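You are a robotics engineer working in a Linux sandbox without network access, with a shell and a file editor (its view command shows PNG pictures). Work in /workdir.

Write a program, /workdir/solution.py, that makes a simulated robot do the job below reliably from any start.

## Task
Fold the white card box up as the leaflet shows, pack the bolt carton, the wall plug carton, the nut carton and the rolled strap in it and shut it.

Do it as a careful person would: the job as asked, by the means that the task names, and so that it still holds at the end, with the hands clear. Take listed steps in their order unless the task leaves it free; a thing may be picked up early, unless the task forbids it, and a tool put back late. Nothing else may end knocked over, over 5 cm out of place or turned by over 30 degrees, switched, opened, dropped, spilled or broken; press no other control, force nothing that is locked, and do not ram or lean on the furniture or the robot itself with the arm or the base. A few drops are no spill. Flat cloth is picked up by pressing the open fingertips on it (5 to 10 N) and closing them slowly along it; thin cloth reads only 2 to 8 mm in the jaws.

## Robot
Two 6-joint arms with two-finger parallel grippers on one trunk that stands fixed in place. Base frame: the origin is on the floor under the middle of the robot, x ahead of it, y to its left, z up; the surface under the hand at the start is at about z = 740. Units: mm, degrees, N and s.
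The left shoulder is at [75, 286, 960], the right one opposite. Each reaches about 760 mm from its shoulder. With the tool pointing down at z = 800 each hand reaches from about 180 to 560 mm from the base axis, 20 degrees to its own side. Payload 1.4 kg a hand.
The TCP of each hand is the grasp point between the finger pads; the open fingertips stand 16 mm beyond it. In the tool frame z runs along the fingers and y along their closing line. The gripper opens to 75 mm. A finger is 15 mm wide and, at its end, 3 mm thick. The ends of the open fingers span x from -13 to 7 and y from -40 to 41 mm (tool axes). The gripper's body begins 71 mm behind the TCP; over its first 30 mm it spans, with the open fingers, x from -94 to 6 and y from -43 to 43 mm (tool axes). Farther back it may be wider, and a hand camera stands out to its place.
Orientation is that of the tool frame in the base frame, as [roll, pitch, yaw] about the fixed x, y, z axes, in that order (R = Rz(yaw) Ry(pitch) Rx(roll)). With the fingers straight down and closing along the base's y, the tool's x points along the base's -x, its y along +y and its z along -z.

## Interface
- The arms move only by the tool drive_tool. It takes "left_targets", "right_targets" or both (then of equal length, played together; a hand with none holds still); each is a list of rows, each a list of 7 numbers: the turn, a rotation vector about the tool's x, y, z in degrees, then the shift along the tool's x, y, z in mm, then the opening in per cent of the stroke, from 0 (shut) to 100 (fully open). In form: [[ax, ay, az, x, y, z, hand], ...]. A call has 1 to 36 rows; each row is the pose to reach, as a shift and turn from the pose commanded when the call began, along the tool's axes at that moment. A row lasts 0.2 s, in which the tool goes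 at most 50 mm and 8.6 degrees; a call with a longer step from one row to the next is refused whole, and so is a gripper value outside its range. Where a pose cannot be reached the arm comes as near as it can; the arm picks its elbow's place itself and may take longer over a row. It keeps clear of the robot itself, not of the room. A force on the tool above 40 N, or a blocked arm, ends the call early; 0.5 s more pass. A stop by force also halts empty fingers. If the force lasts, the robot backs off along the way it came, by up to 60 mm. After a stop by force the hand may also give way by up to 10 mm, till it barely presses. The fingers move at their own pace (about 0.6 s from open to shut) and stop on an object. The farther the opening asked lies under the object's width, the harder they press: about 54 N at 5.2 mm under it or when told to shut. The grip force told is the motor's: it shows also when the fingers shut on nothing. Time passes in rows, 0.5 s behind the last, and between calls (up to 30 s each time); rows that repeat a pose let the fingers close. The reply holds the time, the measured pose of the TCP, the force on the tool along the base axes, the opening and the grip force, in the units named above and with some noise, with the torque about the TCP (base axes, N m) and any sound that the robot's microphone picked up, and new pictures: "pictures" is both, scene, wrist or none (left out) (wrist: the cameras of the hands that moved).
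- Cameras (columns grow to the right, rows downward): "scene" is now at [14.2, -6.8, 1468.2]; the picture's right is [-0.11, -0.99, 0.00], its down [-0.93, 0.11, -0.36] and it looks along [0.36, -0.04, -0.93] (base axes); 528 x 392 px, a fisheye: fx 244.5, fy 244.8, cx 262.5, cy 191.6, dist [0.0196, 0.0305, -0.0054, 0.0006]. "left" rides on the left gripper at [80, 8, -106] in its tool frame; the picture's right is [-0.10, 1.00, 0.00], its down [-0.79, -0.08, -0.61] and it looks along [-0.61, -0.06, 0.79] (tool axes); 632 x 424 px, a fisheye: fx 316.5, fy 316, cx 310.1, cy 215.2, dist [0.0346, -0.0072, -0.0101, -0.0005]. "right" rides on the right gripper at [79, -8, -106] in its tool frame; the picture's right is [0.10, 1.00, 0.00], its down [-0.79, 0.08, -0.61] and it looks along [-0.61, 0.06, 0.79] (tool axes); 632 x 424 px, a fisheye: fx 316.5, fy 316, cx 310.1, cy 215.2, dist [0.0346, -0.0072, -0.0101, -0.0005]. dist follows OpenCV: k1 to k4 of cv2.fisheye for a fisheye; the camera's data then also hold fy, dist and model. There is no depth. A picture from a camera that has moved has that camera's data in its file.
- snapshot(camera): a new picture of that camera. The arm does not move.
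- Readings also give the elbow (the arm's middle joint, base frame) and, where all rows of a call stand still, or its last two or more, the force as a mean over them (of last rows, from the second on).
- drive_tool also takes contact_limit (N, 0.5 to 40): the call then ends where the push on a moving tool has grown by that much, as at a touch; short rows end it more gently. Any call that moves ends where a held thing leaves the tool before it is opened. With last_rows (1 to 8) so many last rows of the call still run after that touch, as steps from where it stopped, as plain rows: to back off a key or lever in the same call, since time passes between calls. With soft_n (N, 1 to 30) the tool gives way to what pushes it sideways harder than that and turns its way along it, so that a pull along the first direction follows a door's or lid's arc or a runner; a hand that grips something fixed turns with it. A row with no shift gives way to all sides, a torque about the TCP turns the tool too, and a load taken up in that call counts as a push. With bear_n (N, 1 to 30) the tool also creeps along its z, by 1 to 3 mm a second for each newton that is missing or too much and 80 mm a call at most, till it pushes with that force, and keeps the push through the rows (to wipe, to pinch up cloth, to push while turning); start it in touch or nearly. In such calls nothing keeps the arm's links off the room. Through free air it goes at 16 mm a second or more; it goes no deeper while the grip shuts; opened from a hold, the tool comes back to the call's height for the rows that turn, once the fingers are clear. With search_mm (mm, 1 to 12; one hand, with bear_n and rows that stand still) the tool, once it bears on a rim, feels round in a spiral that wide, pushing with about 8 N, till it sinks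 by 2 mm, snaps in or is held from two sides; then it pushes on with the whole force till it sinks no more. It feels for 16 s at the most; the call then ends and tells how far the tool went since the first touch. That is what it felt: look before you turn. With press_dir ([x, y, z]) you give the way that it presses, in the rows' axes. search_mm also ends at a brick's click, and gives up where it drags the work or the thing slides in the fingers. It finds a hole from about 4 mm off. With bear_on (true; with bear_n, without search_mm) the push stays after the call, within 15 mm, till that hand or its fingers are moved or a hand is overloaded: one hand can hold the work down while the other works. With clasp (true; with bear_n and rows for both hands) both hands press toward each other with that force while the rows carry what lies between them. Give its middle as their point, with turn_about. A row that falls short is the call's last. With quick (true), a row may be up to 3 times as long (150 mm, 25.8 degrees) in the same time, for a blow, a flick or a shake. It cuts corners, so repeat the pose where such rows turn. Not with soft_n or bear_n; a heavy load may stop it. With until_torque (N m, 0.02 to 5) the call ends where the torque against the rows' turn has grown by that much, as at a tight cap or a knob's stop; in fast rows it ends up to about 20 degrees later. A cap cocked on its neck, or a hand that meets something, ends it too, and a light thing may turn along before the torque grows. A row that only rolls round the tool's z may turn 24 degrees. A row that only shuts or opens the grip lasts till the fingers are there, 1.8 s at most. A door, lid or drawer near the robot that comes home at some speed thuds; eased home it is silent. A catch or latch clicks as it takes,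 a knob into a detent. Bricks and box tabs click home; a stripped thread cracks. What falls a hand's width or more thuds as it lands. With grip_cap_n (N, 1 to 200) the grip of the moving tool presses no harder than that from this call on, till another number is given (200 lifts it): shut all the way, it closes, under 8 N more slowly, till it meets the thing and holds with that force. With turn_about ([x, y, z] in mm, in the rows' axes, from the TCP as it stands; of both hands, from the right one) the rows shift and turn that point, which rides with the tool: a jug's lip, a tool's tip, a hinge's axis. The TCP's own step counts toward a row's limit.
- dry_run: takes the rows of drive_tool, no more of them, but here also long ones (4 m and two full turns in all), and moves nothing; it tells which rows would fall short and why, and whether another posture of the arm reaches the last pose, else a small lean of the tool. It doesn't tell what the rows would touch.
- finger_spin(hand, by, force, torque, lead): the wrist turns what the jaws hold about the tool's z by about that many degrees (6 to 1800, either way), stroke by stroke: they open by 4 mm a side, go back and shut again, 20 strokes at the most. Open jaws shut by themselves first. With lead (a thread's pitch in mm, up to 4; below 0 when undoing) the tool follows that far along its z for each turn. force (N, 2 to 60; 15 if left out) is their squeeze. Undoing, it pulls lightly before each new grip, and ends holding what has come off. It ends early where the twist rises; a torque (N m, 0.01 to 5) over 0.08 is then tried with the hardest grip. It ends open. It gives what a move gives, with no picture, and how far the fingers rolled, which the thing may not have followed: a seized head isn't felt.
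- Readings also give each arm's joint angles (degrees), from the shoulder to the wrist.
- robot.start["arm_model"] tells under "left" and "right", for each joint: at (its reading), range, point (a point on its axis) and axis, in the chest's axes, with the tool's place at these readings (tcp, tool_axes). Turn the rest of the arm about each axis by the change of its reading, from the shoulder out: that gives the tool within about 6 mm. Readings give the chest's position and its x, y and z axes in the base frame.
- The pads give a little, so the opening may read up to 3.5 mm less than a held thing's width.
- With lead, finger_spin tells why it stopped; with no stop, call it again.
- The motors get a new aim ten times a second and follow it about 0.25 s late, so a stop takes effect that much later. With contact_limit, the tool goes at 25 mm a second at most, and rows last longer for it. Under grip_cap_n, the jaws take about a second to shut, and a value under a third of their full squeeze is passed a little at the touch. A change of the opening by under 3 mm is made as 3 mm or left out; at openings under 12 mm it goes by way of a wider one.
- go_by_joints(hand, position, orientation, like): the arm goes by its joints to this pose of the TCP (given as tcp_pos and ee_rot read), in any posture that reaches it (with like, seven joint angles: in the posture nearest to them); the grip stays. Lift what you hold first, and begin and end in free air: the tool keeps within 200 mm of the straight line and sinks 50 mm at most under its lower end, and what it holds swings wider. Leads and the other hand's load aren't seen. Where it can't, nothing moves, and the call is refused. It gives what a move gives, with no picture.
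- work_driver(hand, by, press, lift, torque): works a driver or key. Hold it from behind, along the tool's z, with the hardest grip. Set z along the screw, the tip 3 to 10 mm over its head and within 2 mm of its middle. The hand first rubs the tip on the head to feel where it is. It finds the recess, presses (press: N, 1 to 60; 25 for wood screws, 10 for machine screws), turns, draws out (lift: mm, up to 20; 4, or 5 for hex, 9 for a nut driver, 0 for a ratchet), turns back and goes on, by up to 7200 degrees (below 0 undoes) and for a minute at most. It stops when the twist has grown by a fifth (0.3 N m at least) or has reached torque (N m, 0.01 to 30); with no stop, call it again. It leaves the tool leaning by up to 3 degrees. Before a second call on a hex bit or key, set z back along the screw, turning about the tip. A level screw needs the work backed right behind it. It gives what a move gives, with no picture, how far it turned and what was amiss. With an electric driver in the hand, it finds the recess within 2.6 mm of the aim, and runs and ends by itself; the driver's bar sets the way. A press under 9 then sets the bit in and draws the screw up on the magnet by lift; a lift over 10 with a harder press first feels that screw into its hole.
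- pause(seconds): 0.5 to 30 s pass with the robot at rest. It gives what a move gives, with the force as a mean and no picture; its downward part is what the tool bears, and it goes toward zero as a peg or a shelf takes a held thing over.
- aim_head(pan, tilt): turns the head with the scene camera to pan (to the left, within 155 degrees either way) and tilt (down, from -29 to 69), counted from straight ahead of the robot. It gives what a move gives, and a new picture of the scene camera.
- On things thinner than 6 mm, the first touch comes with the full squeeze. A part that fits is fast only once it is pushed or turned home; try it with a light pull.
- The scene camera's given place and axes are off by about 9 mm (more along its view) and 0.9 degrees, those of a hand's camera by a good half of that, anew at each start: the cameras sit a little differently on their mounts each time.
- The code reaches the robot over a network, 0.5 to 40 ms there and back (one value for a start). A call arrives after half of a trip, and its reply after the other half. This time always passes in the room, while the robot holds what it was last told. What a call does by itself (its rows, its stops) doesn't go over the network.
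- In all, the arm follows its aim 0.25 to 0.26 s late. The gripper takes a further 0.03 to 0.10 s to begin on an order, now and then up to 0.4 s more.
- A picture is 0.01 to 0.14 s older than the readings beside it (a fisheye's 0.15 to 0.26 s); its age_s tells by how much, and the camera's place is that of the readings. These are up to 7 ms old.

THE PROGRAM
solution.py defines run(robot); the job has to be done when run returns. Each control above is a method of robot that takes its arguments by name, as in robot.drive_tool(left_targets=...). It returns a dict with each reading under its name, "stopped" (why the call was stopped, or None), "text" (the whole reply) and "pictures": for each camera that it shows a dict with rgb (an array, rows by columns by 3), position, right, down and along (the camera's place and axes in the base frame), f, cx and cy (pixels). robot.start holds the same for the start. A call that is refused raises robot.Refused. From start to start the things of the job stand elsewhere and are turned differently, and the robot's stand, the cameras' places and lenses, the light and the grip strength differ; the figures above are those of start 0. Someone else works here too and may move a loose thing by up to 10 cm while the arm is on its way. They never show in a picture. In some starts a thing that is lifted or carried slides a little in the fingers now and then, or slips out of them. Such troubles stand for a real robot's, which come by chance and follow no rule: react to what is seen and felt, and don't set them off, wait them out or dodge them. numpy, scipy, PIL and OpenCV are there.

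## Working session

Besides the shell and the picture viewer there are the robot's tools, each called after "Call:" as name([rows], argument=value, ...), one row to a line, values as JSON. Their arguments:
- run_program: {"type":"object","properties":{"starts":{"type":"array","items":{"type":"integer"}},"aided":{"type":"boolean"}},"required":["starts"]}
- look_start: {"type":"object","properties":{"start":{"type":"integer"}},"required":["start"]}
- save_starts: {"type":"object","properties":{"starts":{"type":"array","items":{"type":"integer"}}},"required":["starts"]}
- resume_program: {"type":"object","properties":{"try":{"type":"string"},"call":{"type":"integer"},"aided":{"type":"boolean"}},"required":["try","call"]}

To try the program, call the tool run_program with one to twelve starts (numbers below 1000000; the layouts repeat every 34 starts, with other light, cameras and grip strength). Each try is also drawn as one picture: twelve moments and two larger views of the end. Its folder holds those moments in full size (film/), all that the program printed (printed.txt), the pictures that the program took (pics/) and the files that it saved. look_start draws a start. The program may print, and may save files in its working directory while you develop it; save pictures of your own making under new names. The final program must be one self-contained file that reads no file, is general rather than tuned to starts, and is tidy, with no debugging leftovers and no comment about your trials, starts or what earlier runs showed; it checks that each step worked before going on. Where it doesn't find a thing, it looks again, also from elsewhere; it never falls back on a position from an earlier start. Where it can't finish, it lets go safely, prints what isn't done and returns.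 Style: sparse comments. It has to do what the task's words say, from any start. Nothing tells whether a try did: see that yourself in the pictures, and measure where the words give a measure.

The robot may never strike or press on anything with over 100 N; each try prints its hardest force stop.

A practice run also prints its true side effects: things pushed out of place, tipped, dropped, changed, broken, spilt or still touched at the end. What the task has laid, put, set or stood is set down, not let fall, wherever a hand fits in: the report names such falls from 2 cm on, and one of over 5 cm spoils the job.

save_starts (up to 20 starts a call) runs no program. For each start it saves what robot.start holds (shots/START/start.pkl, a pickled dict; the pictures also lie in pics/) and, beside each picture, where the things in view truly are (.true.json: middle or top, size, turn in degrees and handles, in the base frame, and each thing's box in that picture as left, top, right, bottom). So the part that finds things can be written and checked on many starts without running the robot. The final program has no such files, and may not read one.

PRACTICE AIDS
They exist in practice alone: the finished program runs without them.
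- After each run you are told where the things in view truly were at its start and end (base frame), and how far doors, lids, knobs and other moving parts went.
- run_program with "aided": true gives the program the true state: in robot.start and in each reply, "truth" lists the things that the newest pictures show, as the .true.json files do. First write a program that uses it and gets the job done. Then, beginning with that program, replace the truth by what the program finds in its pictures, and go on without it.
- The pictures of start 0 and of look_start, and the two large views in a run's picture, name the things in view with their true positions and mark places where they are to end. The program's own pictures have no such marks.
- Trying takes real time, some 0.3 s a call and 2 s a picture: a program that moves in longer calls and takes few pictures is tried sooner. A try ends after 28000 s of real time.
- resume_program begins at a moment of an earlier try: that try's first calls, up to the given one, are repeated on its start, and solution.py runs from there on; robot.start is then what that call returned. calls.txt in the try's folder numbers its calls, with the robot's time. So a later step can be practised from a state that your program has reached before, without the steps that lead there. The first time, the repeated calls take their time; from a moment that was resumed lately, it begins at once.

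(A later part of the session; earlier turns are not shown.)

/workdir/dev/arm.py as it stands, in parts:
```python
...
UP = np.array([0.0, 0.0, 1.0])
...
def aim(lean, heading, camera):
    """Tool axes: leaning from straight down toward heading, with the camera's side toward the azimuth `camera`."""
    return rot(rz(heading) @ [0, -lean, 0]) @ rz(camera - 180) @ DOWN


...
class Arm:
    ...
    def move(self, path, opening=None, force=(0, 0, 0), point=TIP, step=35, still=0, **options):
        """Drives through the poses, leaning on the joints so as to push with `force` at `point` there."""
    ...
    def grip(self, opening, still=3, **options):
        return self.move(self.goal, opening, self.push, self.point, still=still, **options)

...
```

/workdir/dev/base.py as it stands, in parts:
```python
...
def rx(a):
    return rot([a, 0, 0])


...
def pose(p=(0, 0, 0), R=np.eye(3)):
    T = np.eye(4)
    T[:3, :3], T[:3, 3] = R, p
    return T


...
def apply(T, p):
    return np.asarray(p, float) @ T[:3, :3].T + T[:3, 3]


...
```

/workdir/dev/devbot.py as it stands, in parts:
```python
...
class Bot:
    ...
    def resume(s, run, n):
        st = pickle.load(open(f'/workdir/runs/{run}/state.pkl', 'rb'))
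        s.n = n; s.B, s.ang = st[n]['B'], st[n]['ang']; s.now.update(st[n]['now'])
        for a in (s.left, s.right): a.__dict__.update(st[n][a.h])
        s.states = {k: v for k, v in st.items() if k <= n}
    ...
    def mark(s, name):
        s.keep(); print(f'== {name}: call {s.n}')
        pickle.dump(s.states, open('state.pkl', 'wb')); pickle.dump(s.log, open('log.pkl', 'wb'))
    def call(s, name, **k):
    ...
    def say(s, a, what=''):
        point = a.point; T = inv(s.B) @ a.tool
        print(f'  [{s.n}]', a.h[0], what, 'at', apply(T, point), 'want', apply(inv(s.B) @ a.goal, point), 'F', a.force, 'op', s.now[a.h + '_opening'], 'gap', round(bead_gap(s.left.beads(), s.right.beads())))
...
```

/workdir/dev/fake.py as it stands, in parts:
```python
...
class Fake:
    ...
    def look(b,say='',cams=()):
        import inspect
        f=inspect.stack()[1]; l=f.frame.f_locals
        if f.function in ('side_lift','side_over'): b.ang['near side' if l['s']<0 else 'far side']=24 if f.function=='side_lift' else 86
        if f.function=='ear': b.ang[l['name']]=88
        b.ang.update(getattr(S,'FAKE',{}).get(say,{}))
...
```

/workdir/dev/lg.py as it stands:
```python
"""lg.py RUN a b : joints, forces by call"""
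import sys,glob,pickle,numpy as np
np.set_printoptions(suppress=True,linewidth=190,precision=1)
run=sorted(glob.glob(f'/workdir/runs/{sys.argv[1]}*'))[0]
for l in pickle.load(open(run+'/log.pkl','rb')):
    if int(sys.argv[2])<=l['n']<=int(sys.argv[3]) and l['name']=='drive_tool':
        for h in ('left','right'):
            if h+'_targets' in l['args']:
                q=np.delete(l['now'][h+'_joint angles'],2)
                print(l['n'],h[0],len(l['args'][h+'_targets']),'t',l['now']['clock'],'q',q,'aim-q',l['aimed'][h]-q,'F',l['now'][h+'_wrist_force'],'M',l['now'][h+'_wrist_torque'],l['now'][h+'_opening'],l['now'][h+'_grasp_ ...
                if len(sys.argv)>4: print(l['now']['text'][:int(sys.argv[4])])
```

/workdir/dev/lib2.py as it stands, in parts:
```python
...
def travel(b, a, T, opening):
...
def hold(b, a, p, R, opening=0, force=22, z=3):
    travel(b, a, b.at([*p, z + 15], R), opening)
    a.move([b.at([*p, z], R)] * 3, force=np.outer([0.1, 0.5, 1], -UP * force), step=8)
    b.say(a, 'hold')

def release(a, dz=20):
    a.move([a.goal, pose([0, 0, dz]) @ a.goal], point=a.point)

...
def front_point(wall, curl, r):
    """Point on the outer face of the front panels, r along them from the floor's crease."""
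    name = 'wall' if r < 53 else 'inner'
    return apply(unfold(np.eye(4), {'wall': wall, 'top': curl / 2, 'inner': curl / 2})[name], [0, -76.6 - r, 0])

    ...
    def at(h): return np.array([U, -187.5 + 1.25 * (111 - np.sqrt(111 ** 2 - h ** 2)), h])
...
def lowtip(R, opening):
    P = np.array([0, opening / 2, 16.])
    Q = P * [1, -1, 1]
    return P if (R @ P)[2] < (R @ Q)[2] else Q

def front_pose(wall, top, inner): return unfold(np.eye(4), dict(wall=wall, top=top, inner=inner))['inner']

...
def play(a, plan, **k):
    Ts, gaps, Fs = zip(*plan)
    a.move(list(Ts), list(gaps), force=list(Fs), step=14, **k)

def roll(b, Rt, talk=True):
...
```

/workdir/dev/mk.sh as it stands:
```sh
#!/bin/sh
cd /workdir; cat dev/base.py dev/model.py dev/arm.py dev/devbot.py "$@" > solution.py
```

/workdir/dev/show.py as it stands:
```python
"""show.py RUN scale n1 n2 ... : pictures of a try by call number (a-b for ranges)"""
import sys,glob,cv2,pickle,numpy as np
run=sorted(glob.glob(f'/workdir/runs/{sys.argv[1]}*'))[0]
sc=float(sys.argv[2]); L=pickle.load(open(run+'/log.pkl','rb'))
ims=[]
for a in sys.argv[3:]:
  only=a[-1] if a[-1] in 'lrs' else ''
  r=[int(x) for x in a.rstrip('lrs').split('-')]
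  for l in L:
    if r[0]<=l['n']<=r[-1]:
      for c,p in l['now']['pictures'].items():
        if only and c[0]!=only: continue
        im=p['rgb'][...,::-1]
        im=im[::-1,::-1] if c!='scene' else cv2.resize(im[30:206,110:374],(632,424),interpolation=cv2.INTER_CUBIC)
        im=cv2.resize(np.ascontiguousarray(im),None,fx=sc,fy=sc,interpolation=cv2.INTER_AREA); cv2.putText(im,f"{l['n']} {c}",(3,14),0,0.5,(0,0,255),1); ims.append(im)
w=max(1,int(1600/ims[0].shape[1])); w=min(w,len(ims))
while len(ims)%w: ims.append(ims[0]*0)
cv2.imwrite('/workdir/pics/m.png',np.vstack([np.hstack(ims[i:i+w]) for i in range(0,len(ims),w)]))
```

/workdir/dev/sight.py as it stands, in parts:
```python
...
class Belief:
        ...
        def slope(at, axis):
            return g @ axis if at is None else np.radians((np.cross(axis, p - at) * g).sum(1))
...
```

```bash
cd /workdir && cat > dev/lib3.py <<'E'

def outer(wall, top, inner, r):
    """Point on the inner panel's outer face, r from its crease."""
    return apply(front_pose(wall, top, inner), [0, -136.3 - r, 0])

def top_lift(b, a, U=-20, lean=16, push=12, opening=32):
    R = aim(lean, 90, 180); P = lowtip(R, opening); Rb = b.B[:3, :3]; inward = np.array([0, 1., 0])
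    edge = np.array([U, -187.5, 0]); p0 = np.array([U, -193.5, -4])
    travel(b, a, b.at([*p0[:2], 14], R, P), opening)
    a.move(b.at(p0, R, P), step=9, point=P, still=1)
    zs = [-4, -4, -4, -3.2, -2.4, -1.6, -0.8, 0, 2, 4, 6]
    Ts = [b.at([*edge[:2], z], R, P) for z in zs]; Fs = [min(1, 0.5 + 0.5 * i) * push * Rb @ inward for i in range(len(zs))]
    def rad(t): return rx(-t) @ [0, -1, 0]
    def T(t, d=0): return b.at([U, -129.6, 1.5] + 58 * rad(t) - 4 * UP + d, R, P)
    def F(t): return Rb @ (-push * np.clip((85 - t) / 75, 0, 1) * rad(0.5 * t) + 2 * rad(t + 90))
    ts = np.arange(14, 57, 6.)
    a.move(Ts + [T(t) for t in ts], force=Fs + [F(t) for t in ts], step=8, point=P, still=2); b.look('', (a.h,))
    a.move([T(t, -inward * (56 - t) / 3) for t in (44, 30)], point=P, still=1); b.look('rest', (a.h,))

def sweep(b, a, U, edge, slope, ts, depth=10, back=25):
    """Closed fingers carry a panel's edge along; slope is the panel's own."""
    plan = []
    for t in ts:
        lean = np.interp(slope(t), [30, 70], [46, 52]); f = np.interp(t - ts[0], [0, 25], [1, 3.5])
        A = edge(t) + depth * rx(-max(slope(t), 104 - lean)) @ [0, 1, 0]
        plan.append((b.at(A + [U, 0, 0], rx(lean) @ aim(0, 0, 180), [0, 3, 16]), 0, b.B[:3, :3] @ (f * rx(-t) @ UP + [0, 1, 0])))
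    T0 = plan[0][0]
    travel(b, a, pose(b.B[:3, :3] @ [0, -back, 12]) @ T0, 0); a.move(pose(b.B[:3, :3] @ [0, -12, 0]) @ T0)
    play(a, plan, still=1)
    return plan

def roll_plan(b, U, tilt, w0, t0, i0, end_lean=2):
    plan = []
    def add(A, lean, gap, corner, push, down):
        R = rx(lean) @ aim(tilt * np.clip((52 - lean) / 35, 0, 1) * (gap > 0), 0, 180)
        P = np.array([5 * np.clip((52 - lean) / 10, 0, 1) * (gap > 0), gap / 2 + corner, 16])
        plan.append((b.at(A + [U, 0, 0], R, P), gap, b.B[:3, :3] @ [0, push, -down]))
    for wall in np.linspace(w0, 86, 11):
        lean = np.interp(wall, [30, 70], [46, 52]); f = np.interp(wall, [w0, 45], [1, 3.5])
        A = front_point(wall, 0, 52.9) + 9 * rx(-max(wall, 104 - lean)) @ [0, 1, 0]
        add(A, lean, 0, 3, f * np.sin(np.radians(wall)) + 1, -f * np.cos(np.radians(wall)))
    add(front_point(85, 0, 52) , 52, 8, 3, 2, 0)
    #      wall, top, inner, r, push, down
    keys = np.array([(84, t0, i0, -4, 2, 0), (82, t0 + 9, i0 + 3, 14, 2, 1), (82, t0 + 16, i0 + 6, 32, 2, 2), (82, 85, 16, 35, 2, 3), (86, 88, 46, 36, 2, 4), (90, 82, 78, 37, 2, 3), (90, 88, 92, 37, 1, 1)], float)
    for j, (k0, k1) in enumerate(zip(keys, keys[1:])):
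        n = int(max(np.abs(k1 - k0)[:3].max(), (k1 - k0)[:3].sum(), (k1 - k0)[3] * 1.3) / 7) + 1
        for t in np.arange(j > 0, n + 1) / n:
            wall, top, inner, r, push, down = k0 + t * (k1 - k0)
            A = apply(front_pose(wall, top, inner), [0, -136.3 - r, 0]); B = front_point(wall, 0, 42)
            lean = np.clip(np.degrees(np.arctan2(*(A - B)[:0:-1])), end_lean, 52); y = rx(lean) @ [0, 1, 0]
            corner = np.interp(wall + top + inner + lean, [170, 190], [3, 0])
            gap = (A - (B if lean > end_lean + 0.1 else front_point(wall, 0, 52.9))) @ y - corner
            add(A, lean, gap, corner, push, down)
    return plan
E
cat > dev/exp19.py <<'E'
FAKE = {'rest': {'top': 24}, 'set': {'top': 55}, 'raised': dict(wall=20)}
def run(robot):
    b = Bot(robot); L, Rt = b.left, b.right
    b.resume('036_start0', 92)
    release(Rt); travel(b, Rt, b.at([-20, -200, 40], aim(16, 90, 180)), 32)
    hold(b, L, [-22, -108], aim(35, -90, 180), 0, 20); b.look('held', ('right',)); b.mark('held')
    top_lift(b, Rt); b.mark('lifted')
    plan = sweep(b, Rt, -15, lambda t: outer(0, t - 8, 8, 51), lambda t: t, np.linspace(b.ang['top'], 108, 13), 12)
    b.call('pause', seconds=3); b.say(Rt); b.look('bent', ('right',))
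    play(Rt, [(T, 0, 0 * F) for T, g, F in plan[:1:-2]]); b.look('set', ('right',)); b.mark('set')
    release(L); hold(b, L, [-15, 22], aim(22, -90, 180), 0, 20)
    t0 = b.ang['top']
    plan = sweep(b, Rt, -15, lambda t: outer(t, t0 + min(t, 12), 0, 16), lambda t: t + t0 + min(t, 12), np.linspace(0, 50, 9), 8)
    b.look('up', ('right',))
    play(Rt, [(pose([0, -3 * i, 0]) @ T, 0, 0 * F) for i, (T, g, F) in enumerate(plan[:1:-1])]); b.look('raised', ('right',)); b.mark('raised')
    roll(b, Rt); b.mark('curled')
    Rt.grip(30); b.look('', ('right', 'left'))
    b.mark('rolled')
E
dev/mk.sh dev/lib2.py dev/lib3.py dev/exp19.py && python3 dev/fake.py 1
```

```text
  [96] l hold at [-25.3 -88.1 -20.7] want [ -22. -108.    3.] F [ 0.3  1.1 -1.3] op 30.0 gap 102
== held: call 96
== lifted: call 100
  [104] r  at [ -15.1 -116.    42.6] want [ -15.  -119.7   43.3] F [-0.7 -6.8 22.7] op 0.0 gap 39
== set: call 105
  [108] l hold at [-15.4  37.6 -14.6] want [-15.  22.   3.] F [ 0.3  1.1 -1.3] op 30.0 gap 210
== raised: call 112
11 tip [-77.5  45.6] [-83.   42.8] F [-6.8 22.7] op 0.0 0 41.6
17 tip [-74.9  51.5] [-67.1  66.2] F [-6.8 22.7] op 0.0 29 41.6
21 tip [-65.5  60.4] [-49.5  71. ] F [-6.8 22.7] op 0.0 44 41.6
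25 tip [-63.9  45.9] [-43.4  58.4] F [-6.8 22.7] op 0.0 43 41.6
29 tip [-60.7  33.1] [-42.7  43.4] F [-6.8 22.7] op 0.0 40 41.6
33 tip [-63.2  20.9] [-48.7  30.8] F [-6.8 22.7] op 0.0 31 41.6
37 tip [-64.8  22.4] [-60.1  22.9] F [-6.8 22.7] op 0.0 17 41.6
39 tip [-69.5  22.2] [-68.5  21.1] F [-6.8 22.7] op 0.0 8 41.6
== curled: call 122
== rolled: call 123
```

Call:
resume_program(try="036_start0", call=92, aided=true)

```text
start 0: the program ran to its end; ended at 262 s after 52 calls; force stops 4, the hardest at 40 N; side effects: fittings box is still touched; fittings box front is still touched; fittings box inner is still touched; picture: runs/040_start0/film.png
truly, at the start (base frame, mm): white card box middle [452.0, 74.0, 741.0], turned -4.0 degrees; bolt carton middle [624.0, -226.0, 763.0], turned -79.0 degrees; white card box inside top [453.0, 76.0, 743.0], turned -4.0 degrees; wall plug carton middle [557.0, -260.0, 763.0], turned -79.0 degrees; nut carton middle [476.0, -225.0, 763.0], turned -79.0 degrees; rolled strap middle [431.0, -311.0, 763.0], turned -79.0 degrees; white card box left side middle [325.0, 84.0, 741.0], turned to 0.0 degrees (shut 90.0, open 0.0); white card box left front ear middle [318.0, -19.0, 741.0], turned to -0.0 degrees (shut 90.0, open 0.0); white card box left back ear middle [332.0, 186.0, 741.0], turned to 0.0 degrees (shut 90.0, open 0.0); wax tin middle [420.0, -415.0, 761.0], turned -90.0 degrees; white card box inner wall middle [441.0, -88.0, 741.0], turned to -0.0 degrees (shut 90.0, open 0.0); fittings board middle [522.0, -247.0, 746.0], turned -79.0 degrees; white card box wall top middle [443.0, -58.0, 741.0], turned to -0.0 degrees (shut 90.0, open 0.0); white card box front wall middle [445.0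, -29.0, 741.0], turned to -0.0 degrees (shut 90.0, open 0.0); wax pad middle [380.0, -488.0, 750.0], turned -90.0 degrees; white card box back wall middle [460.0, 178.0, 741.0], turned to -0.0 degrees (shut 90.0, open 0.0)
truly, at the end (base frame, mm): white card box middle [399.0, 255.0, 741.0], turned -1.0 degrees; bolt carton middle [624.0, -226.0, 763.0], turned -79.0 degrees; white card box inside top [399.0, 257.0, 743.0], turned -1.0 degrees; wall plug carton middle [557.0, -260.0, 763.0], turned -79.0 degrees; nut carton middle [476.0, -225.0, 763.0], turned -79.0 degrees; rolled strap middle [431.0, -311.0, 763.0], turned -79.0 degrees; white card box wall top middle [398.0, 181.0, 795.0], turned to 88.6 degrees (shut 90.0, open 0.0); white card box inner wall middle [398.0, 211.0, 793.0], turned to 6.4 degrees (shut 90.0, open 0.0); white card box front wall middle [398.0, 178.0, 768.0], turned to 89.0 degrees (shut 90.0, open 0.0); white card box left back ear middle [329.0, 331.0, 768.0], turned to 87.9 degrees (shut 90.0, open 0.0); white card box back wall middle [401.0, 359.0, 742.0], turned to 0.3 degrees (shut 90.0, open 0.0); white card box left front ear middle [323.0, 196.0, 768.0], turned to 114.1 degrees (shut 90.0, open 0.0); white card box left side middle [298.0, 258.0, 768.0], turned to 90.4 degrees (shut 90.0, open 0.0); white card box right front ear middle [476.0, 199.0, 767.0], turned to 129.5 degrees (shut 90.0, open 0.0); white card box right back ear middle [472.0, 328.0, 767.0], turned to 88.0 degrees (shut 90.0, open 0.0); white card box right side middle [500.0, 253.0, 768.0], turned to 91.5 degrees (shut 90.0, open 0.0)
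truly, parts that move: white card box left side turns from 90 (shut) to 0 (open) degrees: 0 at the start, 0 to 144.1 on the way, 90.4 at the end; white card box left front ear turns from 90 (shut) to 0 (open) degrees: -0 at the start, -21.8 to 150.9 on the way, 114.1 at the end; white card box left back ear turns from 90 (shut) to 0 (open) degrees: 0 at the start, -21.8 to 151.7 on the way, 87.9 at the end; white card box inner wall turns from 90 (shut) to 0 (open) degrees: -0 at the start, -1.5 to 11.1 on the way, 6.4 at the end; white card box wall top turns from 90 (shut) to 0 (open) degrees: -0 at the start, -0.3 to 101.8 on the way, 88.6 at the end; white card box front wall turns from 90 (shut) to 0 (open) degrees: -0 at the start, -2.8 to 89 on the way, 89 at the end; white card box back wall turns from 90 (shut) to 0 (open) degrees: -0 at the start, -1.1 to 0.5 on the way, 0.3 at the end; white card box right front ear turns from 90 (shut) to 0 (open) degrees: 0.3 at the start, -10.1 to 151.6 on the way, 129.5 at the end
  [96] l hold at [ -26.9 -109.5    3.6] want [ -22. -108.    3.] F [ 2.2  4.7 24.6] op 0.0 gap 79
  [97] look held 400 248 742 -1 0 
== held: call 97
  [101] look  400 248 742 -1 0 top=6 inner=-2
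  [103] look rest 400 248 742 -1 0 
== lifted: call 103
   STOP right stopped in row 1 (right hand): the force on the tool passed its limit 
  [108] r  at [ -16.1 -118.7   40.9] want [ -15.  -119.7   43.3] F [-0.8 -2.6  2. ] op 0.0 gap 19
  [109] look bent 400 248 742 -1 0 inner=10 top=101
  [111] look set 400 248 742 -1 0 top=56 inner=1
== set: call 111
  [114] l hold at [-22.   22.3   2.3] want [-15.  22.   3.] F [ 1.2  3.4 27.9] op 0.0 gap 200
  [118] look up 400 248 741 -1 0 inner=7 top=102 wall=11
  [120] look raised 400 248 741 -1 0 inner=1 top=57 wall=1
== raised: call 120
   STOP right stopped in row 1 (right hand): the force on the tool passed its limit 
   STOP right stopped in row 4 (right hand): the force on the tool passed its limit 
11 tip [-138.2    0.1] [-138.2    0.1] F [1.4 0.1] op 0.0 0 0.0
  [126] look  400 248 741 -1 0 
   STOP right stopped in row 8 (left hand): the force on the tool passed its limit a
17 tip [-99.   44.5] [-96.3  47.3] F [-3.1  1.8] op 20.6 28 0.0
  [129] look  399 255 741 -1 0 top=98 inner=4 wall=32
21 tip [-57.   64.2] [-55.8  69.3] F [-1.2 -2.2] op 43.8 44 1.6
  [131] look  399 255 741 -1 0 top=92 wall=69 nfe=93 ffe=100
25 tip [-40.   56.5] [-49.5  54.6] F [-4.2  7.3] op 43.6 42 1.0
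  [133] look  399 255 741 -1 0 top=90 wall=88 nfe=119 ns=91 ffe=129 fs=92
29 tip [-41.1  51.9] [-50.8  39.8] F [-10.1  25.4] op 41.8 38 21.3
  [135] look  399 255 741 -1 0 inner=6
33 tip [-48.3  45.1] [-57.9  28.4] F [-8.9 30.5] op 36.0 28 43.0
  [137] look  399 255 741 -1 0 top=88
37 tip [-53.2  45. ] [-71.2  21.7] F [-9.9 28.7] op 30.8 13 52.8
  [139] look  399 255 741 -1 0 nfe=118
38 tip [-54.5  46.2] [-75.5  21.1] F [-8.1 28.6] op 29.8 8 47.1
  [141] look  399 255 741 -1 0 
== curled: call 141
  [144] look  399 255 741 -1 0 nfe=114
== rolled: call 144
```

```bash
cd /workdir && python3 dev/show.py 040 0.8 97-120; python3 dev/lg.py 040 97 120
```

```text
98 r 4 t 208.8 q [41.6 55.2 72.4 41.5 77.4 45.4] aim-q [-0.   0.2  0.3 -0.5  0.9 -1.7] F [-3.3, -2.1, 0.5] M [0.0, 0.06, 0.0] 32.0 0.1
99 r 4 t 210.2 q [41.6 56.6 73.8 39.5 77.4 45.4] aim-q [-0.   0.7 -0.4 -1.2  0.9 -1.7] F [0.6, -0.4, 8.6] M [-0.21, -0.03, 0.04] 31.8 0.0
100 r 21 t 214.9 q [44.5 57.7 59.9 48.1 76.2 49.5] aim-q [-0.3  0.3  0.2  2.4  2.6 -3.2] F [-2.1, -3.0, 0.5] M [0.01, -0.07, 0.02] 32.0 0.1
102 r 3 t 216.1 q [41.4 54.  71.6 43.8 76.3 45.6] aim-q [ 0.6  0.9 -1.1 -0.3  2.1 -1.5] F [2.7, 1.9, -1.0] M [-0.01, 0.03, -0.01] 32.0 0.0
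104 r 11 t 219.0 q [ 29.4  49.7 104.1  -1.4  50.9  42.5] aim-q [ 0.5  0.1 -0.2 -0.3  1.  -1.8] F [-1.0, -0.6, 1.1] M [-0.05, 0.04, 0.02] 0.0 41.7
105 r 1 t 220.0 q [ 30.1  51.1 103.1  -2.8  50.1  43.3] aim-q [ 1.3  1.6 -1.3 -0.7  2.5 -0.9] F [0.8, 0.4, -0.1] M [0.04, -0.02, -0.01] 0.0 0.0
106 l 3 t 221.1 q [  8.2  42.8 111.6  21.   53.4   9.4] aim-q [ 0.5 -1.1 -0.3  0.6  2.   0. ] F [1.1, 6.2, 27.1] M [-0.16, -0.11, 0.11] 0.0 41.5
107 r 15 t 224.7 q [38.2 52.1 93.6 -4.1 51.6 54.4] aim-q [-0.2  0.   0.1 -0.5  0.6 -1.7] F [-3.1, -4.7, 1.9] M [0.04, -0.01, 0.03] 0.0 0.1
110 r 8 t 230.3 q [ 33.   51.  100.2  -0.2  53.2  46. ] aim-q [ 0.1  0.2 -0.4 -0.9  0.2 -1.7] F [-1.9, -0.5, 0.5] M [0.07, 0.01, 0.01] 0.0 0.1
112 l 3 t 231.5 q [  8.8  38.5 110.7  24.   54.2   9.5] aim-q [-0.1 -0.   0.3  1.1  1.2 -0.1] F [0.2, 0.1, -1.4] M [-0.02, -0.02, -0.01] 0.0 41.0
113 l 6 t 233.3 q [ -5.7  38.9 105.6  37.7  68.2  -6.3] aim-q [-0.1 -0.2  0.3  0.4 -0.  -1.1] F [-1.0, -0.2, 0.4] M [-0.03, -0.03, 0.01] 0.0 41.7
114 l 4 t 234.6 q [ -5.8  41.4 106.7  35.2  68.7  -6.9] aim-q [-0.  -0.5 -0.4  0.3 -0.5 -0.5] F [1.2, 3.4, 27.9] M [-0.02, -0.11, 0.05] 0.0 41.6
115 r 4 t 236.0 q [ 33.7  50.5 100.3  -3.7  50.8  48.4] aim-q [-0.   0.3 -0.  -1.3  0.3 -1.4] F [0.7, 0.1, -1.4] M [-0.04, 0.02, 0.02] 0.0 0.1
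116 r 1 t 236.7 q [35.  53.7 97.4 -5.1 51.4 49.7] aim-q [ 0.   0.1  0.5 -1.4  0.4 -1.3] F [-1.8, -1.8, 0.9] M [0.02, 0.06, 0.0] 0.0 0.1
117 r 10 t 239.3 q [39.3 51.3 90.6 -2.6 52.  56.1] aim-q [-0.1  0.7  0.5 -0.   1.  -2.2] F [-2.5, -3.7, 1.0] M [-0.03, -0.04, 0.01] 0.0 0.1
119 r 7 t 241.2 q [34.3 51.7 99.7 -6.5 49.9 50.3] aim-q [ 0.4  0.3 -0.4 -1.5  0.3 -0.9] F [0.4, 0.6, 1.3] M [-0.02, 0.07, -0.05] 0.0 0.0
```

View /workdir/pics/m.png

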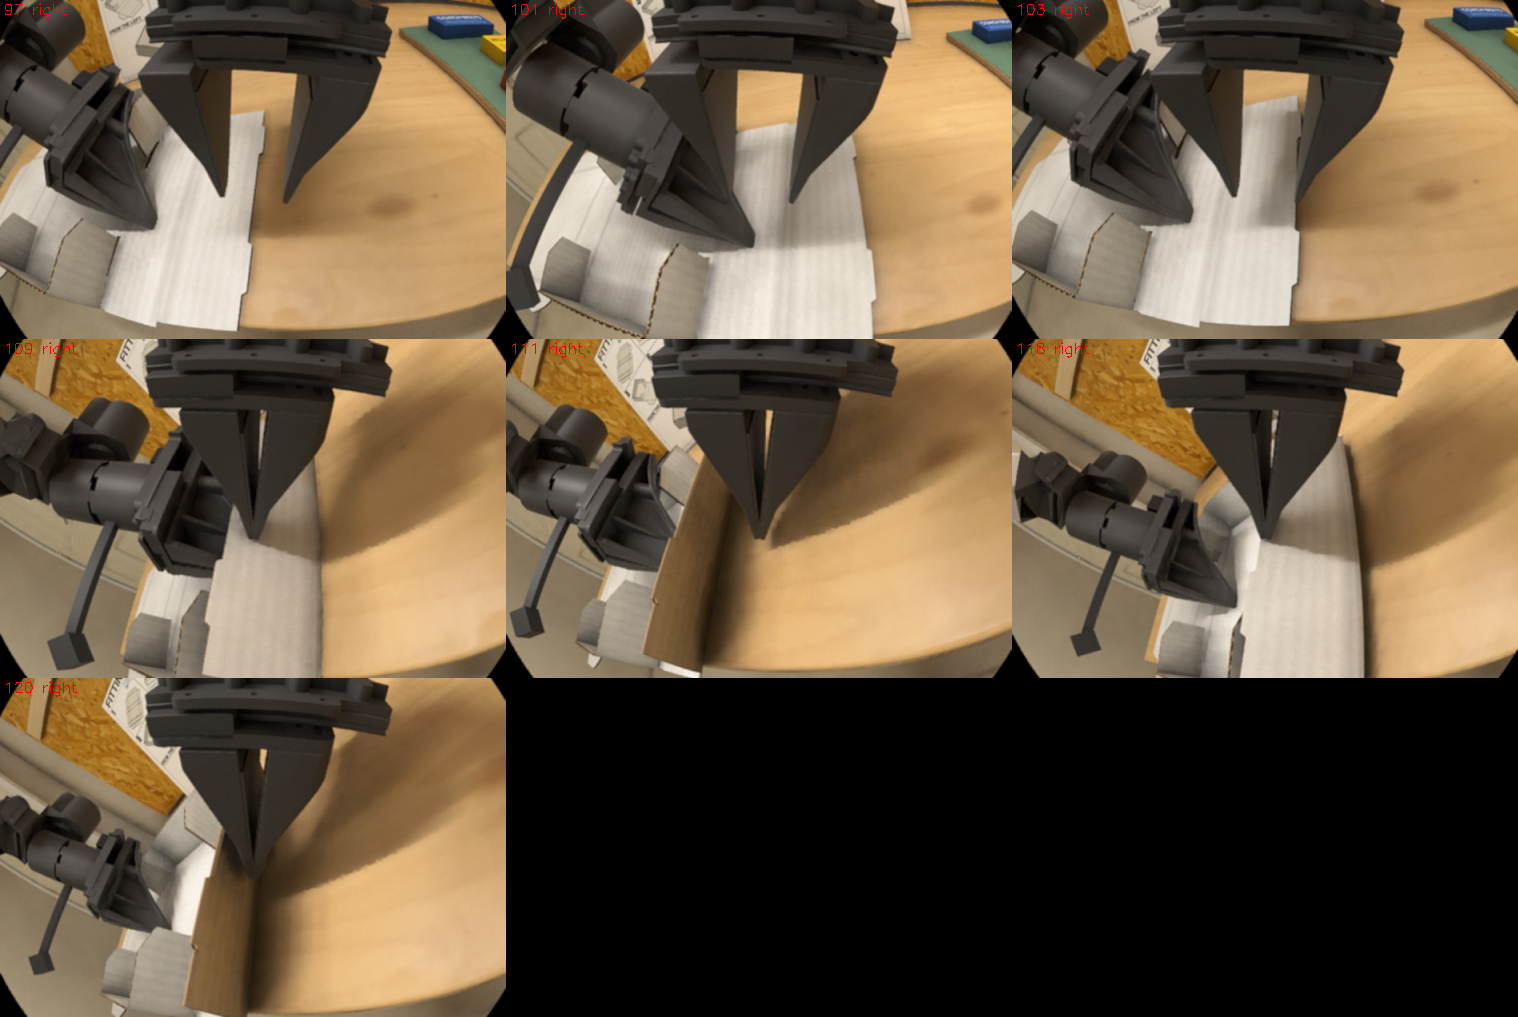

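```bash
cd /workdir && python3 - <<'E'
s=open('dev/lib3.py').read()
s=s.replace("""    play(a, plan, still=1)
    return plan
""","""    return plan
""")
open('dev/lib3.py','w').write(s)
E
cat > dev/exp19.py <<'E'
FAKE = {'set': {'top': 55, 'wall': 0}, 'raised': dict(wall=14)}
def run(robot):
    b = Bot(robot); L, Rt = b.left, b.right
    b.resume('036_start0', 103)
    plan = sweep(b, Rt, -15, lambda t: outer(0, t - 8, 8, 51), lambda t: t, np.linspace(28, 104, 12), 12)
    play(Rt, [(plan[0][0], 0, np.zeros(3))], still=1); b.look('under', ('right',))
    release(L); R = aim(35, -90, 180)
    L.move([b.at([-22, -40, 35], R), b.at([-22, -105, 28], R)])
    L.move([b.at([-22, -107, 3], R)] * 3, force=np.outer([0.1, 0.5, 1], -UP * 18), step=6); b.say(L); b.look('pinned', ('right',))
    play(Rt, plan, still=1)
    b.call('pause', seconds=3); b.say(Rt); b.look('bent', ('right',))
    play(Rt, [(T, 0, 0 * F) for T, g, F in plan[:0:-2]]); b.look('set', ('right',)); b.mark('set')
    L.move([L.goal, b.at([-22, -100, 25], R), b.at([-20, -40, 35], R)]); hold(b, L, [-15, 22], aim(22, -90, 180), 0, 20)
    b.look('raised', ('right',)); b.mark('raised')
    if b.ang['wall'] < 9: return
    roll(b, Rt); b.mark('curled')
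    Rt.grip(30); b.look('', ('right', 'left'))
    b.mark('rolled')
E
dev/mk.sh dev/lib2.py dev/lib3.py dev/exp19.py && python3 dev/fake.py | grep -v tip
```

```text
== set: call 112
== raised: call 115
== curled: call 125
== rolled: call 126
```

Call:
resume_program(try="036_start0", call=103, aided=true)

```text
start 0: the program ran to its end; ended at 239 s after 17 calls; force stops 0; side effects: fittings box is still touched; picture: runs/041_start0/film.png
truly, at the start (base frame, mm): white card box middle [452.0, 74.0, 741.0], turned -4.0 degrees; bolt carton middle [624.0, -226.0, 763.0], turned -79.0 degrees; white card box inside top [453.0, 76.0, 743.0], turned -4.0 degrees; wall plug carton middle [557.0, -260.0, 763.0], turned -79.0 degrees; nut carton middle [476.0, -225.0, 763.0], turned -79.0 degrees; rolled strap middle [431.0, -311.0, 763.0], turned -79.0 degrees; white card box left side middle [325.0, 84.0, 741.0], turned to 0.0 degrees (shut 90.0, open 0.0); white card box left front ear middle [318.0, -19.0, 741.0], turned to -0.0 degrees (shut 90.0, open 0.0); white card box left back ear middle [332.0, 186.0, 741.0], turned to 0.0 degrees (shut 90.0, open 0.0); wax tin middle [420.0, -415.0, 761.0], turned -90.0 degrees; white card box inner wall middle [441.0, -88.0, 741.0], turned to -0.0 degrees (shut 90.0, open 0.0); fittings board middle [522.0, -247.0, 746.0], turned -79.0 degrees; white card box wall top middle [443.0, -58.0, 741.0], turned to -0.0 degrees (shut 90.0, open 0.0); white card box front wall middle [445.0, -29.0, 741.0], turned to -0.0 degrees (shut 90.0, open 0.0); wax pad middle [380.0, -488.0, 750.0], turned -90.0 degrees; white card box back wall middle [460.0, 178.0, 741.0], turned to -0.0 degrees (shut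 90.0, open 0.0)
truly, at the end (base frame, mm): white card box middle [400.0, 248.0, 741.0], turned 0.0 degrees; bolt carton middle [624.0, -226.0, 763.0], turned -79.0 degrees; white card box inside top [400.0, 250.0, 743.0], turned 0.0 degrees; nut carton middle [476.0, -225.0, 763.0], turned -79.0 degrees; rolled strap middle [431.0, -311.0, 763.0], turned -79.0 degrees; white card box inner wall middle [399.0, 103.0, 778.0], turned to 1.4 degrees (shut 90.0, open 0.0); white card box wall top middle [400.0, 117.0, 752.0], turned to 52.4 degrees (shut 90.0, open 0.0); white card box left back ear middle [326.0, 323.0, 771.0], turned to 88.0 degrees (shut 90.0, open 0.0); white card box back wall middle [401.0, 351.0, 741.0], turned to 0.1 degrees (shut 90.0, open 0.0); white card box front wall middle [400.0, 145.0, 745.0], turned to 7.9 degrees (shut 90.0, open 0.0); white card box left side middle [296.0, 249.0, 768.0], turned to 84.7 degrees (shut 90.0, open 0.0); white card box right back ear middle [477.0, 322.0, 772.0], turned to 88.1 degrees (shut 90.0, open 0.0); white card box left front ear middle [325.0, 174.0, 771.0], turned to 87.5 degrees (shut 90.0, open 0.0); white card box right side middle [506.0, 247.0, 768.0], turned to 81.9 degrees (shut 90.0, open 0.0); white card box right front ear middle [476.0, 173.0, 772.0], turned to 88.0 degrees (shut 90.0, open 0.0); white card box lid middle [401.0, 449.0, 742.0], turned to -0.1 degrees (shut 90.0, open 0.0)
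truly, parts that move: white card box left side turns from 90 (shut) to 0 (open) degrees: 0 at the start, 0 to 84.8 on the way, 84.7 at the end; white card box left front ear turns from 90 (shut) to 0 (open) degrees: -0 at the start, -0 to 87.5 on the way, 87.5 at the end; white card box left back ear turns from 90 (shut) to 0 (open) degrees: 0 at the start, 0 to 88 on the way, 88 at the end; white card box inner wall turns from 90 (shut) to 0 (open) degrees: -0 at the start, -0 to 11.3 on the way, 1.4 at the end; white card box wall top turns from 90 (shut) to 0 (open) degrees: -0 at the start, -0 to 95.5 on the way, 52.4 at the end; white card box front wall turns from 90 (shut) to 0 (open) degrees: -0 at the start, -1 to 40.3 on the way, 7.9 at the end; white card box back wall turns from 90 (shut) to 0 (open) degrees: -0 at the start, -1.3 to 0.1 on the way, 0.1 at the end; white card box right front ear turns from 90 (shut) to 0 (open) degrees: 88.1 at the start, 88 to 88.1 on the way, 88 at the end
  [107] look under 400 248 741 -1 0 
  [110] l  at [ -26.2 -109.3    3.5] want [ -22. -107.    3.] F [ 2.8  3.7 23.1] op 0.0 gap 66
  [111] look pinned 400 248 746 0 3 wall=3 inner=11 top=12
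  [113] r  at [ -18.4 -121.3   45.1] want [ -17.1 -122.5   44. ] F [-1.4 -3.8  1.4] op 0.0 gap 24
  [114] look bent 400 248 743 0 1 wall=1 top=96
  [116] look set 400 248 743 0 1 inner=1 top=52
== set: call 116
  [119] l hold at [-20.5  22.6   2.4] want [-15.  22.   3.] F [ 3.4  2.6 24.1] op 0.0 gap 195
  [120] look raised 400 248 741 0 0 wall=8
== raised: call 120
```

```bash
cd /workdir && python3 - <<'E'
s=open('dev/lib3.py').read()
s=s.replace("""        lean = np.interp(wall, [30, 70], [46, 52]); f = np.interp(wall, [w0, 45], [1, 3.5])
        A = front_point(wall, 0, 52.9) + 9 * rx(-max(wall, 104 - lean)) @ [0, 1, 0]
        add(A, lean, 0, 3, f * np.sin(np.radians(wall)) + 1, -f * np.cos(np.radians(wall)))
""","""        lean = np.interp(wall, [30, 70], [48, 52]); f = np.interp(wall, [w0, 45], [1, 3.5])
        A, d = front_point(wall, 0, 52.9), rx(-max(wall, 104 - lean)) @ [0, 1, 0]
        A = A + d * min(9, (A[2] - 2.5) / -d[2], 3 + (wall - w0) / 7 + w0 / 3)
        add(A, lean, 0, 3, f * np.sin(np.radians(wall)) + 2, -f * np.cos(np.radians(wall)) * (wall > w0))
""")
open('dev/lib3.py','w').write(s)
E
cat > dev/exp20.py <<'E'
def run(robot):
    b = Bot(robot); L, Rt = b.left, b.right
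    b.resume('041_start0', 120)
    roll(b, Rt); b.mark('curled')
    Rt.grip(30); b.look('', ('right', 'left'))
    b.mark('rolled')
E
dev/mk.sh dev/lib2.py dev/lib3.py dev/exp20.py && python3 dev/fake.py
```

```text
11 tip [-76.3  46.7] [-83.   42.8] F [-1.  0.] op 0.0 0 41.9
17 tip [-75.3  51.9] [-67.5  66.7] F [-1.  0.] op 0.0 29 41.9
21 tip [-68.6  56.5] [-50.   71.8] F [-1.  0.] op 0.0 45 41.9
25 tip [-63.9  45.8] [-43.4  58.4] F [-1.  0.] op 0.0 43 41.9
29 tip [-60.8  33.1] [-42.7  43.4] F [-1.  0.] op 0.0 40 41.9
33 tip [-63.3  20.9] [-48.7  30.8] F [-1.  0.] op 0.0 31 41.9
37 tip [-64.8  22.3] [-60.1  22.9] F [-1.  0.] op 0.0 17 41.9
39 tip [-69.4  22.2] [-68.5  21.1] F [-1.  0.] op 0.0 8 41.9
== curled: call 130
== rolled: call 131
```

Call:
resume_program(try="041_start0", call=120, aided=true)

```text
start 0: the program ran to its end; ended at 259 s after 21 calls; force stops 0; side effects: fittings box is still touched; fittings box front is still touched; fittings box inner is still touched; picture: runs/042_start0/film.png
truly, at the start (base frame, mm): white card box middle [452.0, 74.0, 741.0], turned -4.0 degrees; bolt carton middle [624.0, -226.0, 763.0], turned -79.0 degrees; white card box inside top [453.0, 76.0, 743.0], turned -4.0 degrees; wall plug carton middle [557.0, -260.0, 763.0], turned -79.0 degrees; nut carton middle [476.0, -225.0, 763.0], turned -79.0 degrees; rolled strap middle [431.0, -311.0, 763.0], turned -79.0 degrees; white card box left side middle [325.0, 84.0, 741.0], turned to 0.0 degrees (shut 90.0, open 0.0); white card box left front ear middle [318.0, -19.0, 741.0], turned to -0.0 degrees (shut 90.0, open 0.0); white card box left back ear middle [332.0, 186.0, 741.0], turned to 0.0 degrees (shut 90.0, open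 0.0); wax tin middle [420.0, -415.0, 761.0], turned -90.0 degrees; white card box inner wall middle [441.0, -88.0, 741.0], turned to -0.0 degrees (shut 90.0, open 0.0); fittings board middle [522.0, -247.0, 746.0], turned -79.0 degrees; white card box wall top middle [443.0, -58.0, 741.0], turned to -0.0 degrees (shut 90.0, open 0.0); white card box front wall middle [445.0, -29.0, 741.0], turned to -0.0 degrees (shut 90.0, open 0.0); wax pad middle [380.0, -488.0, 750.0], turned -90.0 degrees; white card box back wall middle [460.0, 178.0, 741.0], turned to -0.0 degrees (shut 90.0, open 0.0)
truly, at the end (base frame, mm): white card box middle [400.0, 248.0, 741.0], turned 0.0 degrees; bolt carton middle [624.0, -226.0, 763.0], turned -79.0 degrees; white card box inside top [400.0, 250.0, 743.0], turned 0.0 degrees; wall plug carton middle [557.0, -260.0, 763.0], turned -79.0 degrees; nut carton middle [476.0, -225.0, 763.0], turned -79.0 degrees; rolled strap middle [431.0, -311.0, 763.0], turned -79.0 degrees; white card box inner wall middle [400.0, 191.0, 774.0], turned to 64.1 degrees (shut 90.0, open 0.0); white card box front wall middle [400.0, 171.0, 768.0], turned to 88.1 degrees (shut 90.0, open 0.0); white card box wall top middle [400.0, 173.0, 795.0], turned to 84.5 degrees (shut 90.0, open 0.0); white card box left front ear middle [327.0, 175.0, 769.0], turned to 89.5 degrees (shut 90.0, open 0.0); white card box left back ear middle [328.0, 323.0, 769.0], turned to 88.0 degrees (shut 90.0, open 0.0); white card box back wall middle [401.0, 351.0, 741.0], turned to 0.1 degrees (shut 90.0, open 0.0); white card box left side middle [298.0, 249.0, 768.0], turned to 88.8 degrees (shut 90.0, open 0.0); white card box right back ear middle [473.0, 322.0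, 769.0], turned to 88.1 degrees (shut 90.0, open 0.0); white card box right side middle [502.0, 247.0, 768.0], turned to 88.8 degrees (shut 90.0, open 0.0); white card box lid middle [401.0, 449.0, 742.0], turned to -0.1 degrees (shut 90.0, open 0.0)
truly, parts that move: white card box left side turns from 90 (shut) to 0 (open) degrees: 0 at the start, 0 to 90.5 on the way, 88.8 at the end; white card box left front ear turns from 90 (shut) to 0 (open) degrees: -0 at the start, -0 to 97.9 on the way, 89.5 at the end; white card box left back ear turns from 90 (shut) to 0 (open) degrees: 0 at the start, 0 to 88 on the way, 88 at the end; white card box inner wall turns from 90 (shut) to 0 (open) degrees: -0 at the start, -0 to 79.7 on the way, 64.1 at the end; white card box wall top turns from 90 (shut) to 0 (open) degrees: -0 at the start, -0 to 98.1 on the way, 84.5 at the end; white card box front wall turns from 90 (shut) to 0 (open) degrees: -0 at the start, -0 to 90.7 on the way, 88.1 at the end; white card box back wall turns from 90 (shut) to 0 (open) degrees: -0 at the start, -1.3 to 0.1 on the way, 0.1 at the end; white card box right back ear turns from 90 (shut) to 0 (open) degrees: 88.1 at the start, 88.1 to 88.1 on the way, 88.1 at the end
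11 tip [-79.9  44.8] [-83.   42.8] F [-5.7  0.7] op 0.0 0 41.9
  [124] look  400 248 741 0 0 top=51 wall=90 nfe=94 ffe=97
17 tip [-66.6  66.3] [-67.5  66.7] F [-3.2  2.3] op 28.8 29 0.0
  [126] look  400 248 741 0 0 top=59 wall=83 nfe=88 ffe=88
21 tip [-48.1  71.9] [-50.   71.8] F [ 0.8 -0.3] op 44.8 45 0.5
  [128] look  400 248 741 0 0 top=66 inner=3 wall=86 nfe=91 ffe=94
25 tip [-37.8  59.3] [-43.4  58.4] F [-3.5  3. ] op 44.8 43 0.8
  [130] look  400 248 741 0 0 top=81 inner=9 wall=91 nfe=98 ns=88 ffe=102 fs=88
29 tip [-41.1  43.6] [-42.7  43.4] F [-4.8  6.7] op 39.2 40 0.8
  [132] look  400 248 741 0 0 top=96 inner=19 nfe=93 ns=90 ffe=93 fs=90
33 tip [-49.2  30.4] [-48.7  30.8] F [-1.   6.7] op 30.0 31 2.5
  [134] look  400 248 741 0 0 inner=44 top=98
37 tip [-59.4  25.3] [-60.1  22.9] F [0.1 4.8] op 19.8 17 30.1
  [136] look  400 248 741 0 0 inner=65 top=95 nfe=90 ffe=90
39 tip [-63.   24.8] [-68.5  21.1] F [0.4 4.5] op 16.8 8 38.0
  [138] look  400 248 741 0 0 inner=80 wall=89 top=85
== curled: call 138
  [141] look  400 248 741 0 0 inner=64
== rolled: call 141
```

```bash
cd /workdir && cat > dev/exp20.py <<'E'
def run(robot):
    b = Bot(robot); L, Rt = b.left, b.right
    b.resume('042_start0', 138)
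    G = Rt.goal
    for dz in (3, 6, 9, 13, 17, 5):
        Rt.move(pose(dz * UP) @ G, still=2); b.say(Rt, b.now['right_grasp_force']); b.look('', ('right',))
    Rt.grip(30); b.look('', ('right', 'left'))
    b.mark('rolled')
E
dev/mk.sh dev/lib2.py dev/lib3.py dev/exp20.py
```

```text
(no output)
```

Call:
resume_program(try="042_start0", call=138, aided=true)

```text
start 0: the program ran to its end; ended at 267 s after 15 calls; force stops 0; side effects: fittings box is still touched; picture: runs/043_start0/film.png
truly, at the start (base frame, mm): white card box middle [452.0, 74.0, 741.0], turned -4.0 degrees; bolt carton middle [624.0, -226.0, 763.0], turned -79.0 degrees; white card box inside top [453.0, 76.0, 743.0], turned -4.0 degrees; wall plug carton middle [557.0, -260.0, 763.0], turned -79.0 degrees; nut carton middle [476.0, -225.0, 763.0], turned -79.0 degrees; rolled strap middle [431.0, -311.0, 763.0], turned -79.0 degrees; white card box left side middle [325.0, 84.0, 741.0], turned to 0.0 degrees (shut 90.0, open 0.0); white card box left front ear middle [318.0, -19.0, 741.0], turned to -0.0 degrees (shut 90.0, open 0.0); white card box left back ear middle [332.0, 186.0, 741.0], turned to 0.0 degrees (shut 90.0, open 0.0); wax tin middle [420.0, -415.0, 761.0], turned -90.0 degrees; white card box inner wall middle [441.0, -88.0, 741.0], turned to -0.0 degrees (shut 90.0, open 0.0); fittings board middle [522.0, -247.0, 746.0], turned -79.0 degrees; white card box wall top middle [443.0, -58.0, 741.0], turned to -0.0 degrees (shut 90.0, open 0.0); white card box front wall middle [445.0, -29.0, 741.0], turned to -0.0 degrees (shut 90.0, open 0.0); wax pad middle [380.0, -488.0, 750.0], turned -90.0 degrees; white card box back wall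 middle [460.0, 178.0, 741.0], turned to -0.0 degrees (shut 90.0, open 0.0)
truly, at the end (base frame, mm): white card box middle [398.0, 246.0, 741.0], turned -1.0 degrees; bolt carton middle [624.0, -226.0, 763.0], turned -79.0 degrees; white card box inside top [398.0, 248.0, 743.0], turned -1.0 degrees; wall plug carton middle [557.0, -260.0, 763.0], turned -79.0 degrees; nut carton middle [476.0, -225.0, 763.0], turned -79.0 degrees; rolled strap middle [431.0, -311.0, 763.0], turned -79.0 degrees; white card box inner wall middle [397.0, 177.0, 771.0], turned to 109.2 degrees (shut 90.0, open 0.0); white card box front wall middle [397.0, 170.0, 768.0], turned to 89.8 degrees (shut 90.0, open 0.0); white card box wall top middle [397.0, 173.0, 796.0], turned to 69.4 degrees (shut 90.0, open 0.0); white card box left front ear middle [324.0, 174.0, 769.0], turned to 89.7 degrees (shut 90.0, open 0.0); white card box left back ear middle [327.0, 322.0, 769.0], turned to 88.0 degrees (shut 90.0, open 0.0); white card box back wall middle [400.0, 350.0, 741.0], turned to 0.2 degrees (shut 90.0, open 0.0); white card box left side middle [296.0, 248.0, 768.0], turned to 88.3 degrees (shut 90.0, open 0.0); white card box right back ear middle [473.0, 319.0, 769.0], turned to 88.1 degrees (shut 90.0, open 0.0); white card box right side middle [501.0, 244.0, 768.0], turned to 88.3 degrees (shut 90.0, open 0.0); white card box lid middle [402.0, 448.0, 742.0], turned to -0.1 degrees (shut 90.0, open 0.0)
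truly, parts that move: white card box left side turns from 90 (shut) to 0 (open) degrees: 0 at the start, 0 to 90.5 on the way, 88.3 at the end; white card box left front ear turns from 90 (shut) to 0 (open) degrees: -0 at the start, -0 to 97.9 on the way, 89.7 at the end; white card box left back ear turns from 90 (shut) to 0 (open) degrees: 0 at the start, 0 to 88 on the way, 88 at the end; white card box inner wall turns from 90 (shut) to 0 (open) degrees: -0 at the start, -0 to 109.2 on the way, 109.2 at the end; white card box wall top turns from 90 (shut) to 0 (open) degrees: -0 at the start, -0 to 98.1 on the way, 69.4 at the end; white card box front wall turns from 90 (shut) to 0 (open) degrees: -0 at the start, -0 to 90.7 on the way, 89.8 at the end; white card box back wall turns from 90 (shut) to 0 (open) degrees: -0 at the start, -0 to 0.2 on the way, 0.2 at the end; white card box right back ear turns from 90 (shut) to 0 (open) degrees: 88.1 at the start, 88.1 to 88.1 on the way, 88.1 at the end
  [139] r 34.3 at [-10.4 -70.5  25.6] want [-11.3 -72.7  23.9] F [ 0.2 -1.2 -2.6] op 16.2 gap 59
  [140] look  400 248 741 0 0 inner=84 top=83
  [141] r 22.8 at [-11.9 -72.2  26.9] want [-11.3 -72.7  26.9] F [ 1.8  2.3 -4.6] op 10.2 gap 60
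  [142] look  400 248 741 0 0 inner=107 top=70
  [143] r 21.7 at [-12.1 -71.9  27.3] want [-11.3 -72.7  29.9] F [ 2.2  2.6 -7.2] op 10.0 gap 61
  [144] look  400 248 741 0 0 
  [145] r 21.6 at [-12.6 -71.7  28.1] want [-11.3 -72.7  33.9] F [ 2.   1.3 -9.9] op 10.0 gap 61
  [146] look  400 248 741 0 0 
  [147] r 19.0 at [-14.2 -73.   28.8] want [-11.3 -72.7  37.9] F [  0.9   1.2 -10.7] op 9.6 gap 62
  [148] look  398 246 741 -1 0 inner=109
  [149] r 18.6 at [ -9.8 -73.6  25.7] want [ -8.  -70.9  25.9] F [-3.3 -4.1  5.9] op 9.6 gap 62
  [150] look  398 246 741 -1 0 
  [153] look  398 246 741 -1 0 
== rolled: call 153
```

```bash
cd /workdir && python3 - <<'E'
import pickle
L=pickle.load(open('runs/043_start0/log.pkl','rb'))
for l in L:
    t={x['name'][15:]:x.get('now') for x in l['now'].get('truth',[]) if 'now' in x}
    if l['name']=='snapshot': print(l['n'],{k:t.get(k) for k in('front wall','wall top','inner wall')})
    else: print(l['n'],[x for x in l['now']['text'].split('\n') if not x.startswith(('left','right','chest','head'))])
print(L[2]['now'].keys())
E
python3 dev/show.py 043 1.2 152-153
```

```text
139 ['clock: 258.4']
140 {'front wall': 88.8, 'wall top': 82.6, 'inner wall': 83.7}
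141 ['clock: 260.1']
142 {'front wall': 89.7, 'wall top': 69.8, 'inner wall': 106.9}
143 ['clock: 261.2']
144 {'front wall': 89.7, 'wall top': 69.8, 'inner wall': 107.2}
145 ['clock: 262.4']
146 {'front wall': 89.7, 'wall top': 69.8, 'inner wall': 107.3}
147 ['clock: 263.5']
148 {'front wall': 89.9, 'wall top': 69.4, 'inner wall': 109.1}
149 ['clock: 264.7']
150 {'front wall': 89.9, 'wall top': 69.4, 'inner wall': 109.2}
151 ['clock: 267.1']
152 {'front wall': 89.8, 'wall top': 69.4, 'inner wall': 109.2}
153 {'front wall': 89.8, 'wall top': 69.4, 'inner wall': 109.2}
dict_keys(['stopped', 'text', 'clock', 'left_tcp_pos', 'left_ee_rot', 'left_wrist_force', 'left_wrist_torque', 'left_opening', 'left_grasp_force', 'left_joint angles', 'left_elbow', 'right_tcp_pos', 'right_ee_rot', 'right_wrist_force', 'right_wrist_torque', 'right_opening', 'right_grasp_force', 'right_joint angles', 'right_elbow', 'chest position', 'chest axes', 'head pan, tilt', 'taken', 'truth', 'pictures', 'arm_model', "left joints allow a turn about the tool's z of", "right joints allow a turn about the tool's z of", 'left_mean force', 'right_mean force'])
```

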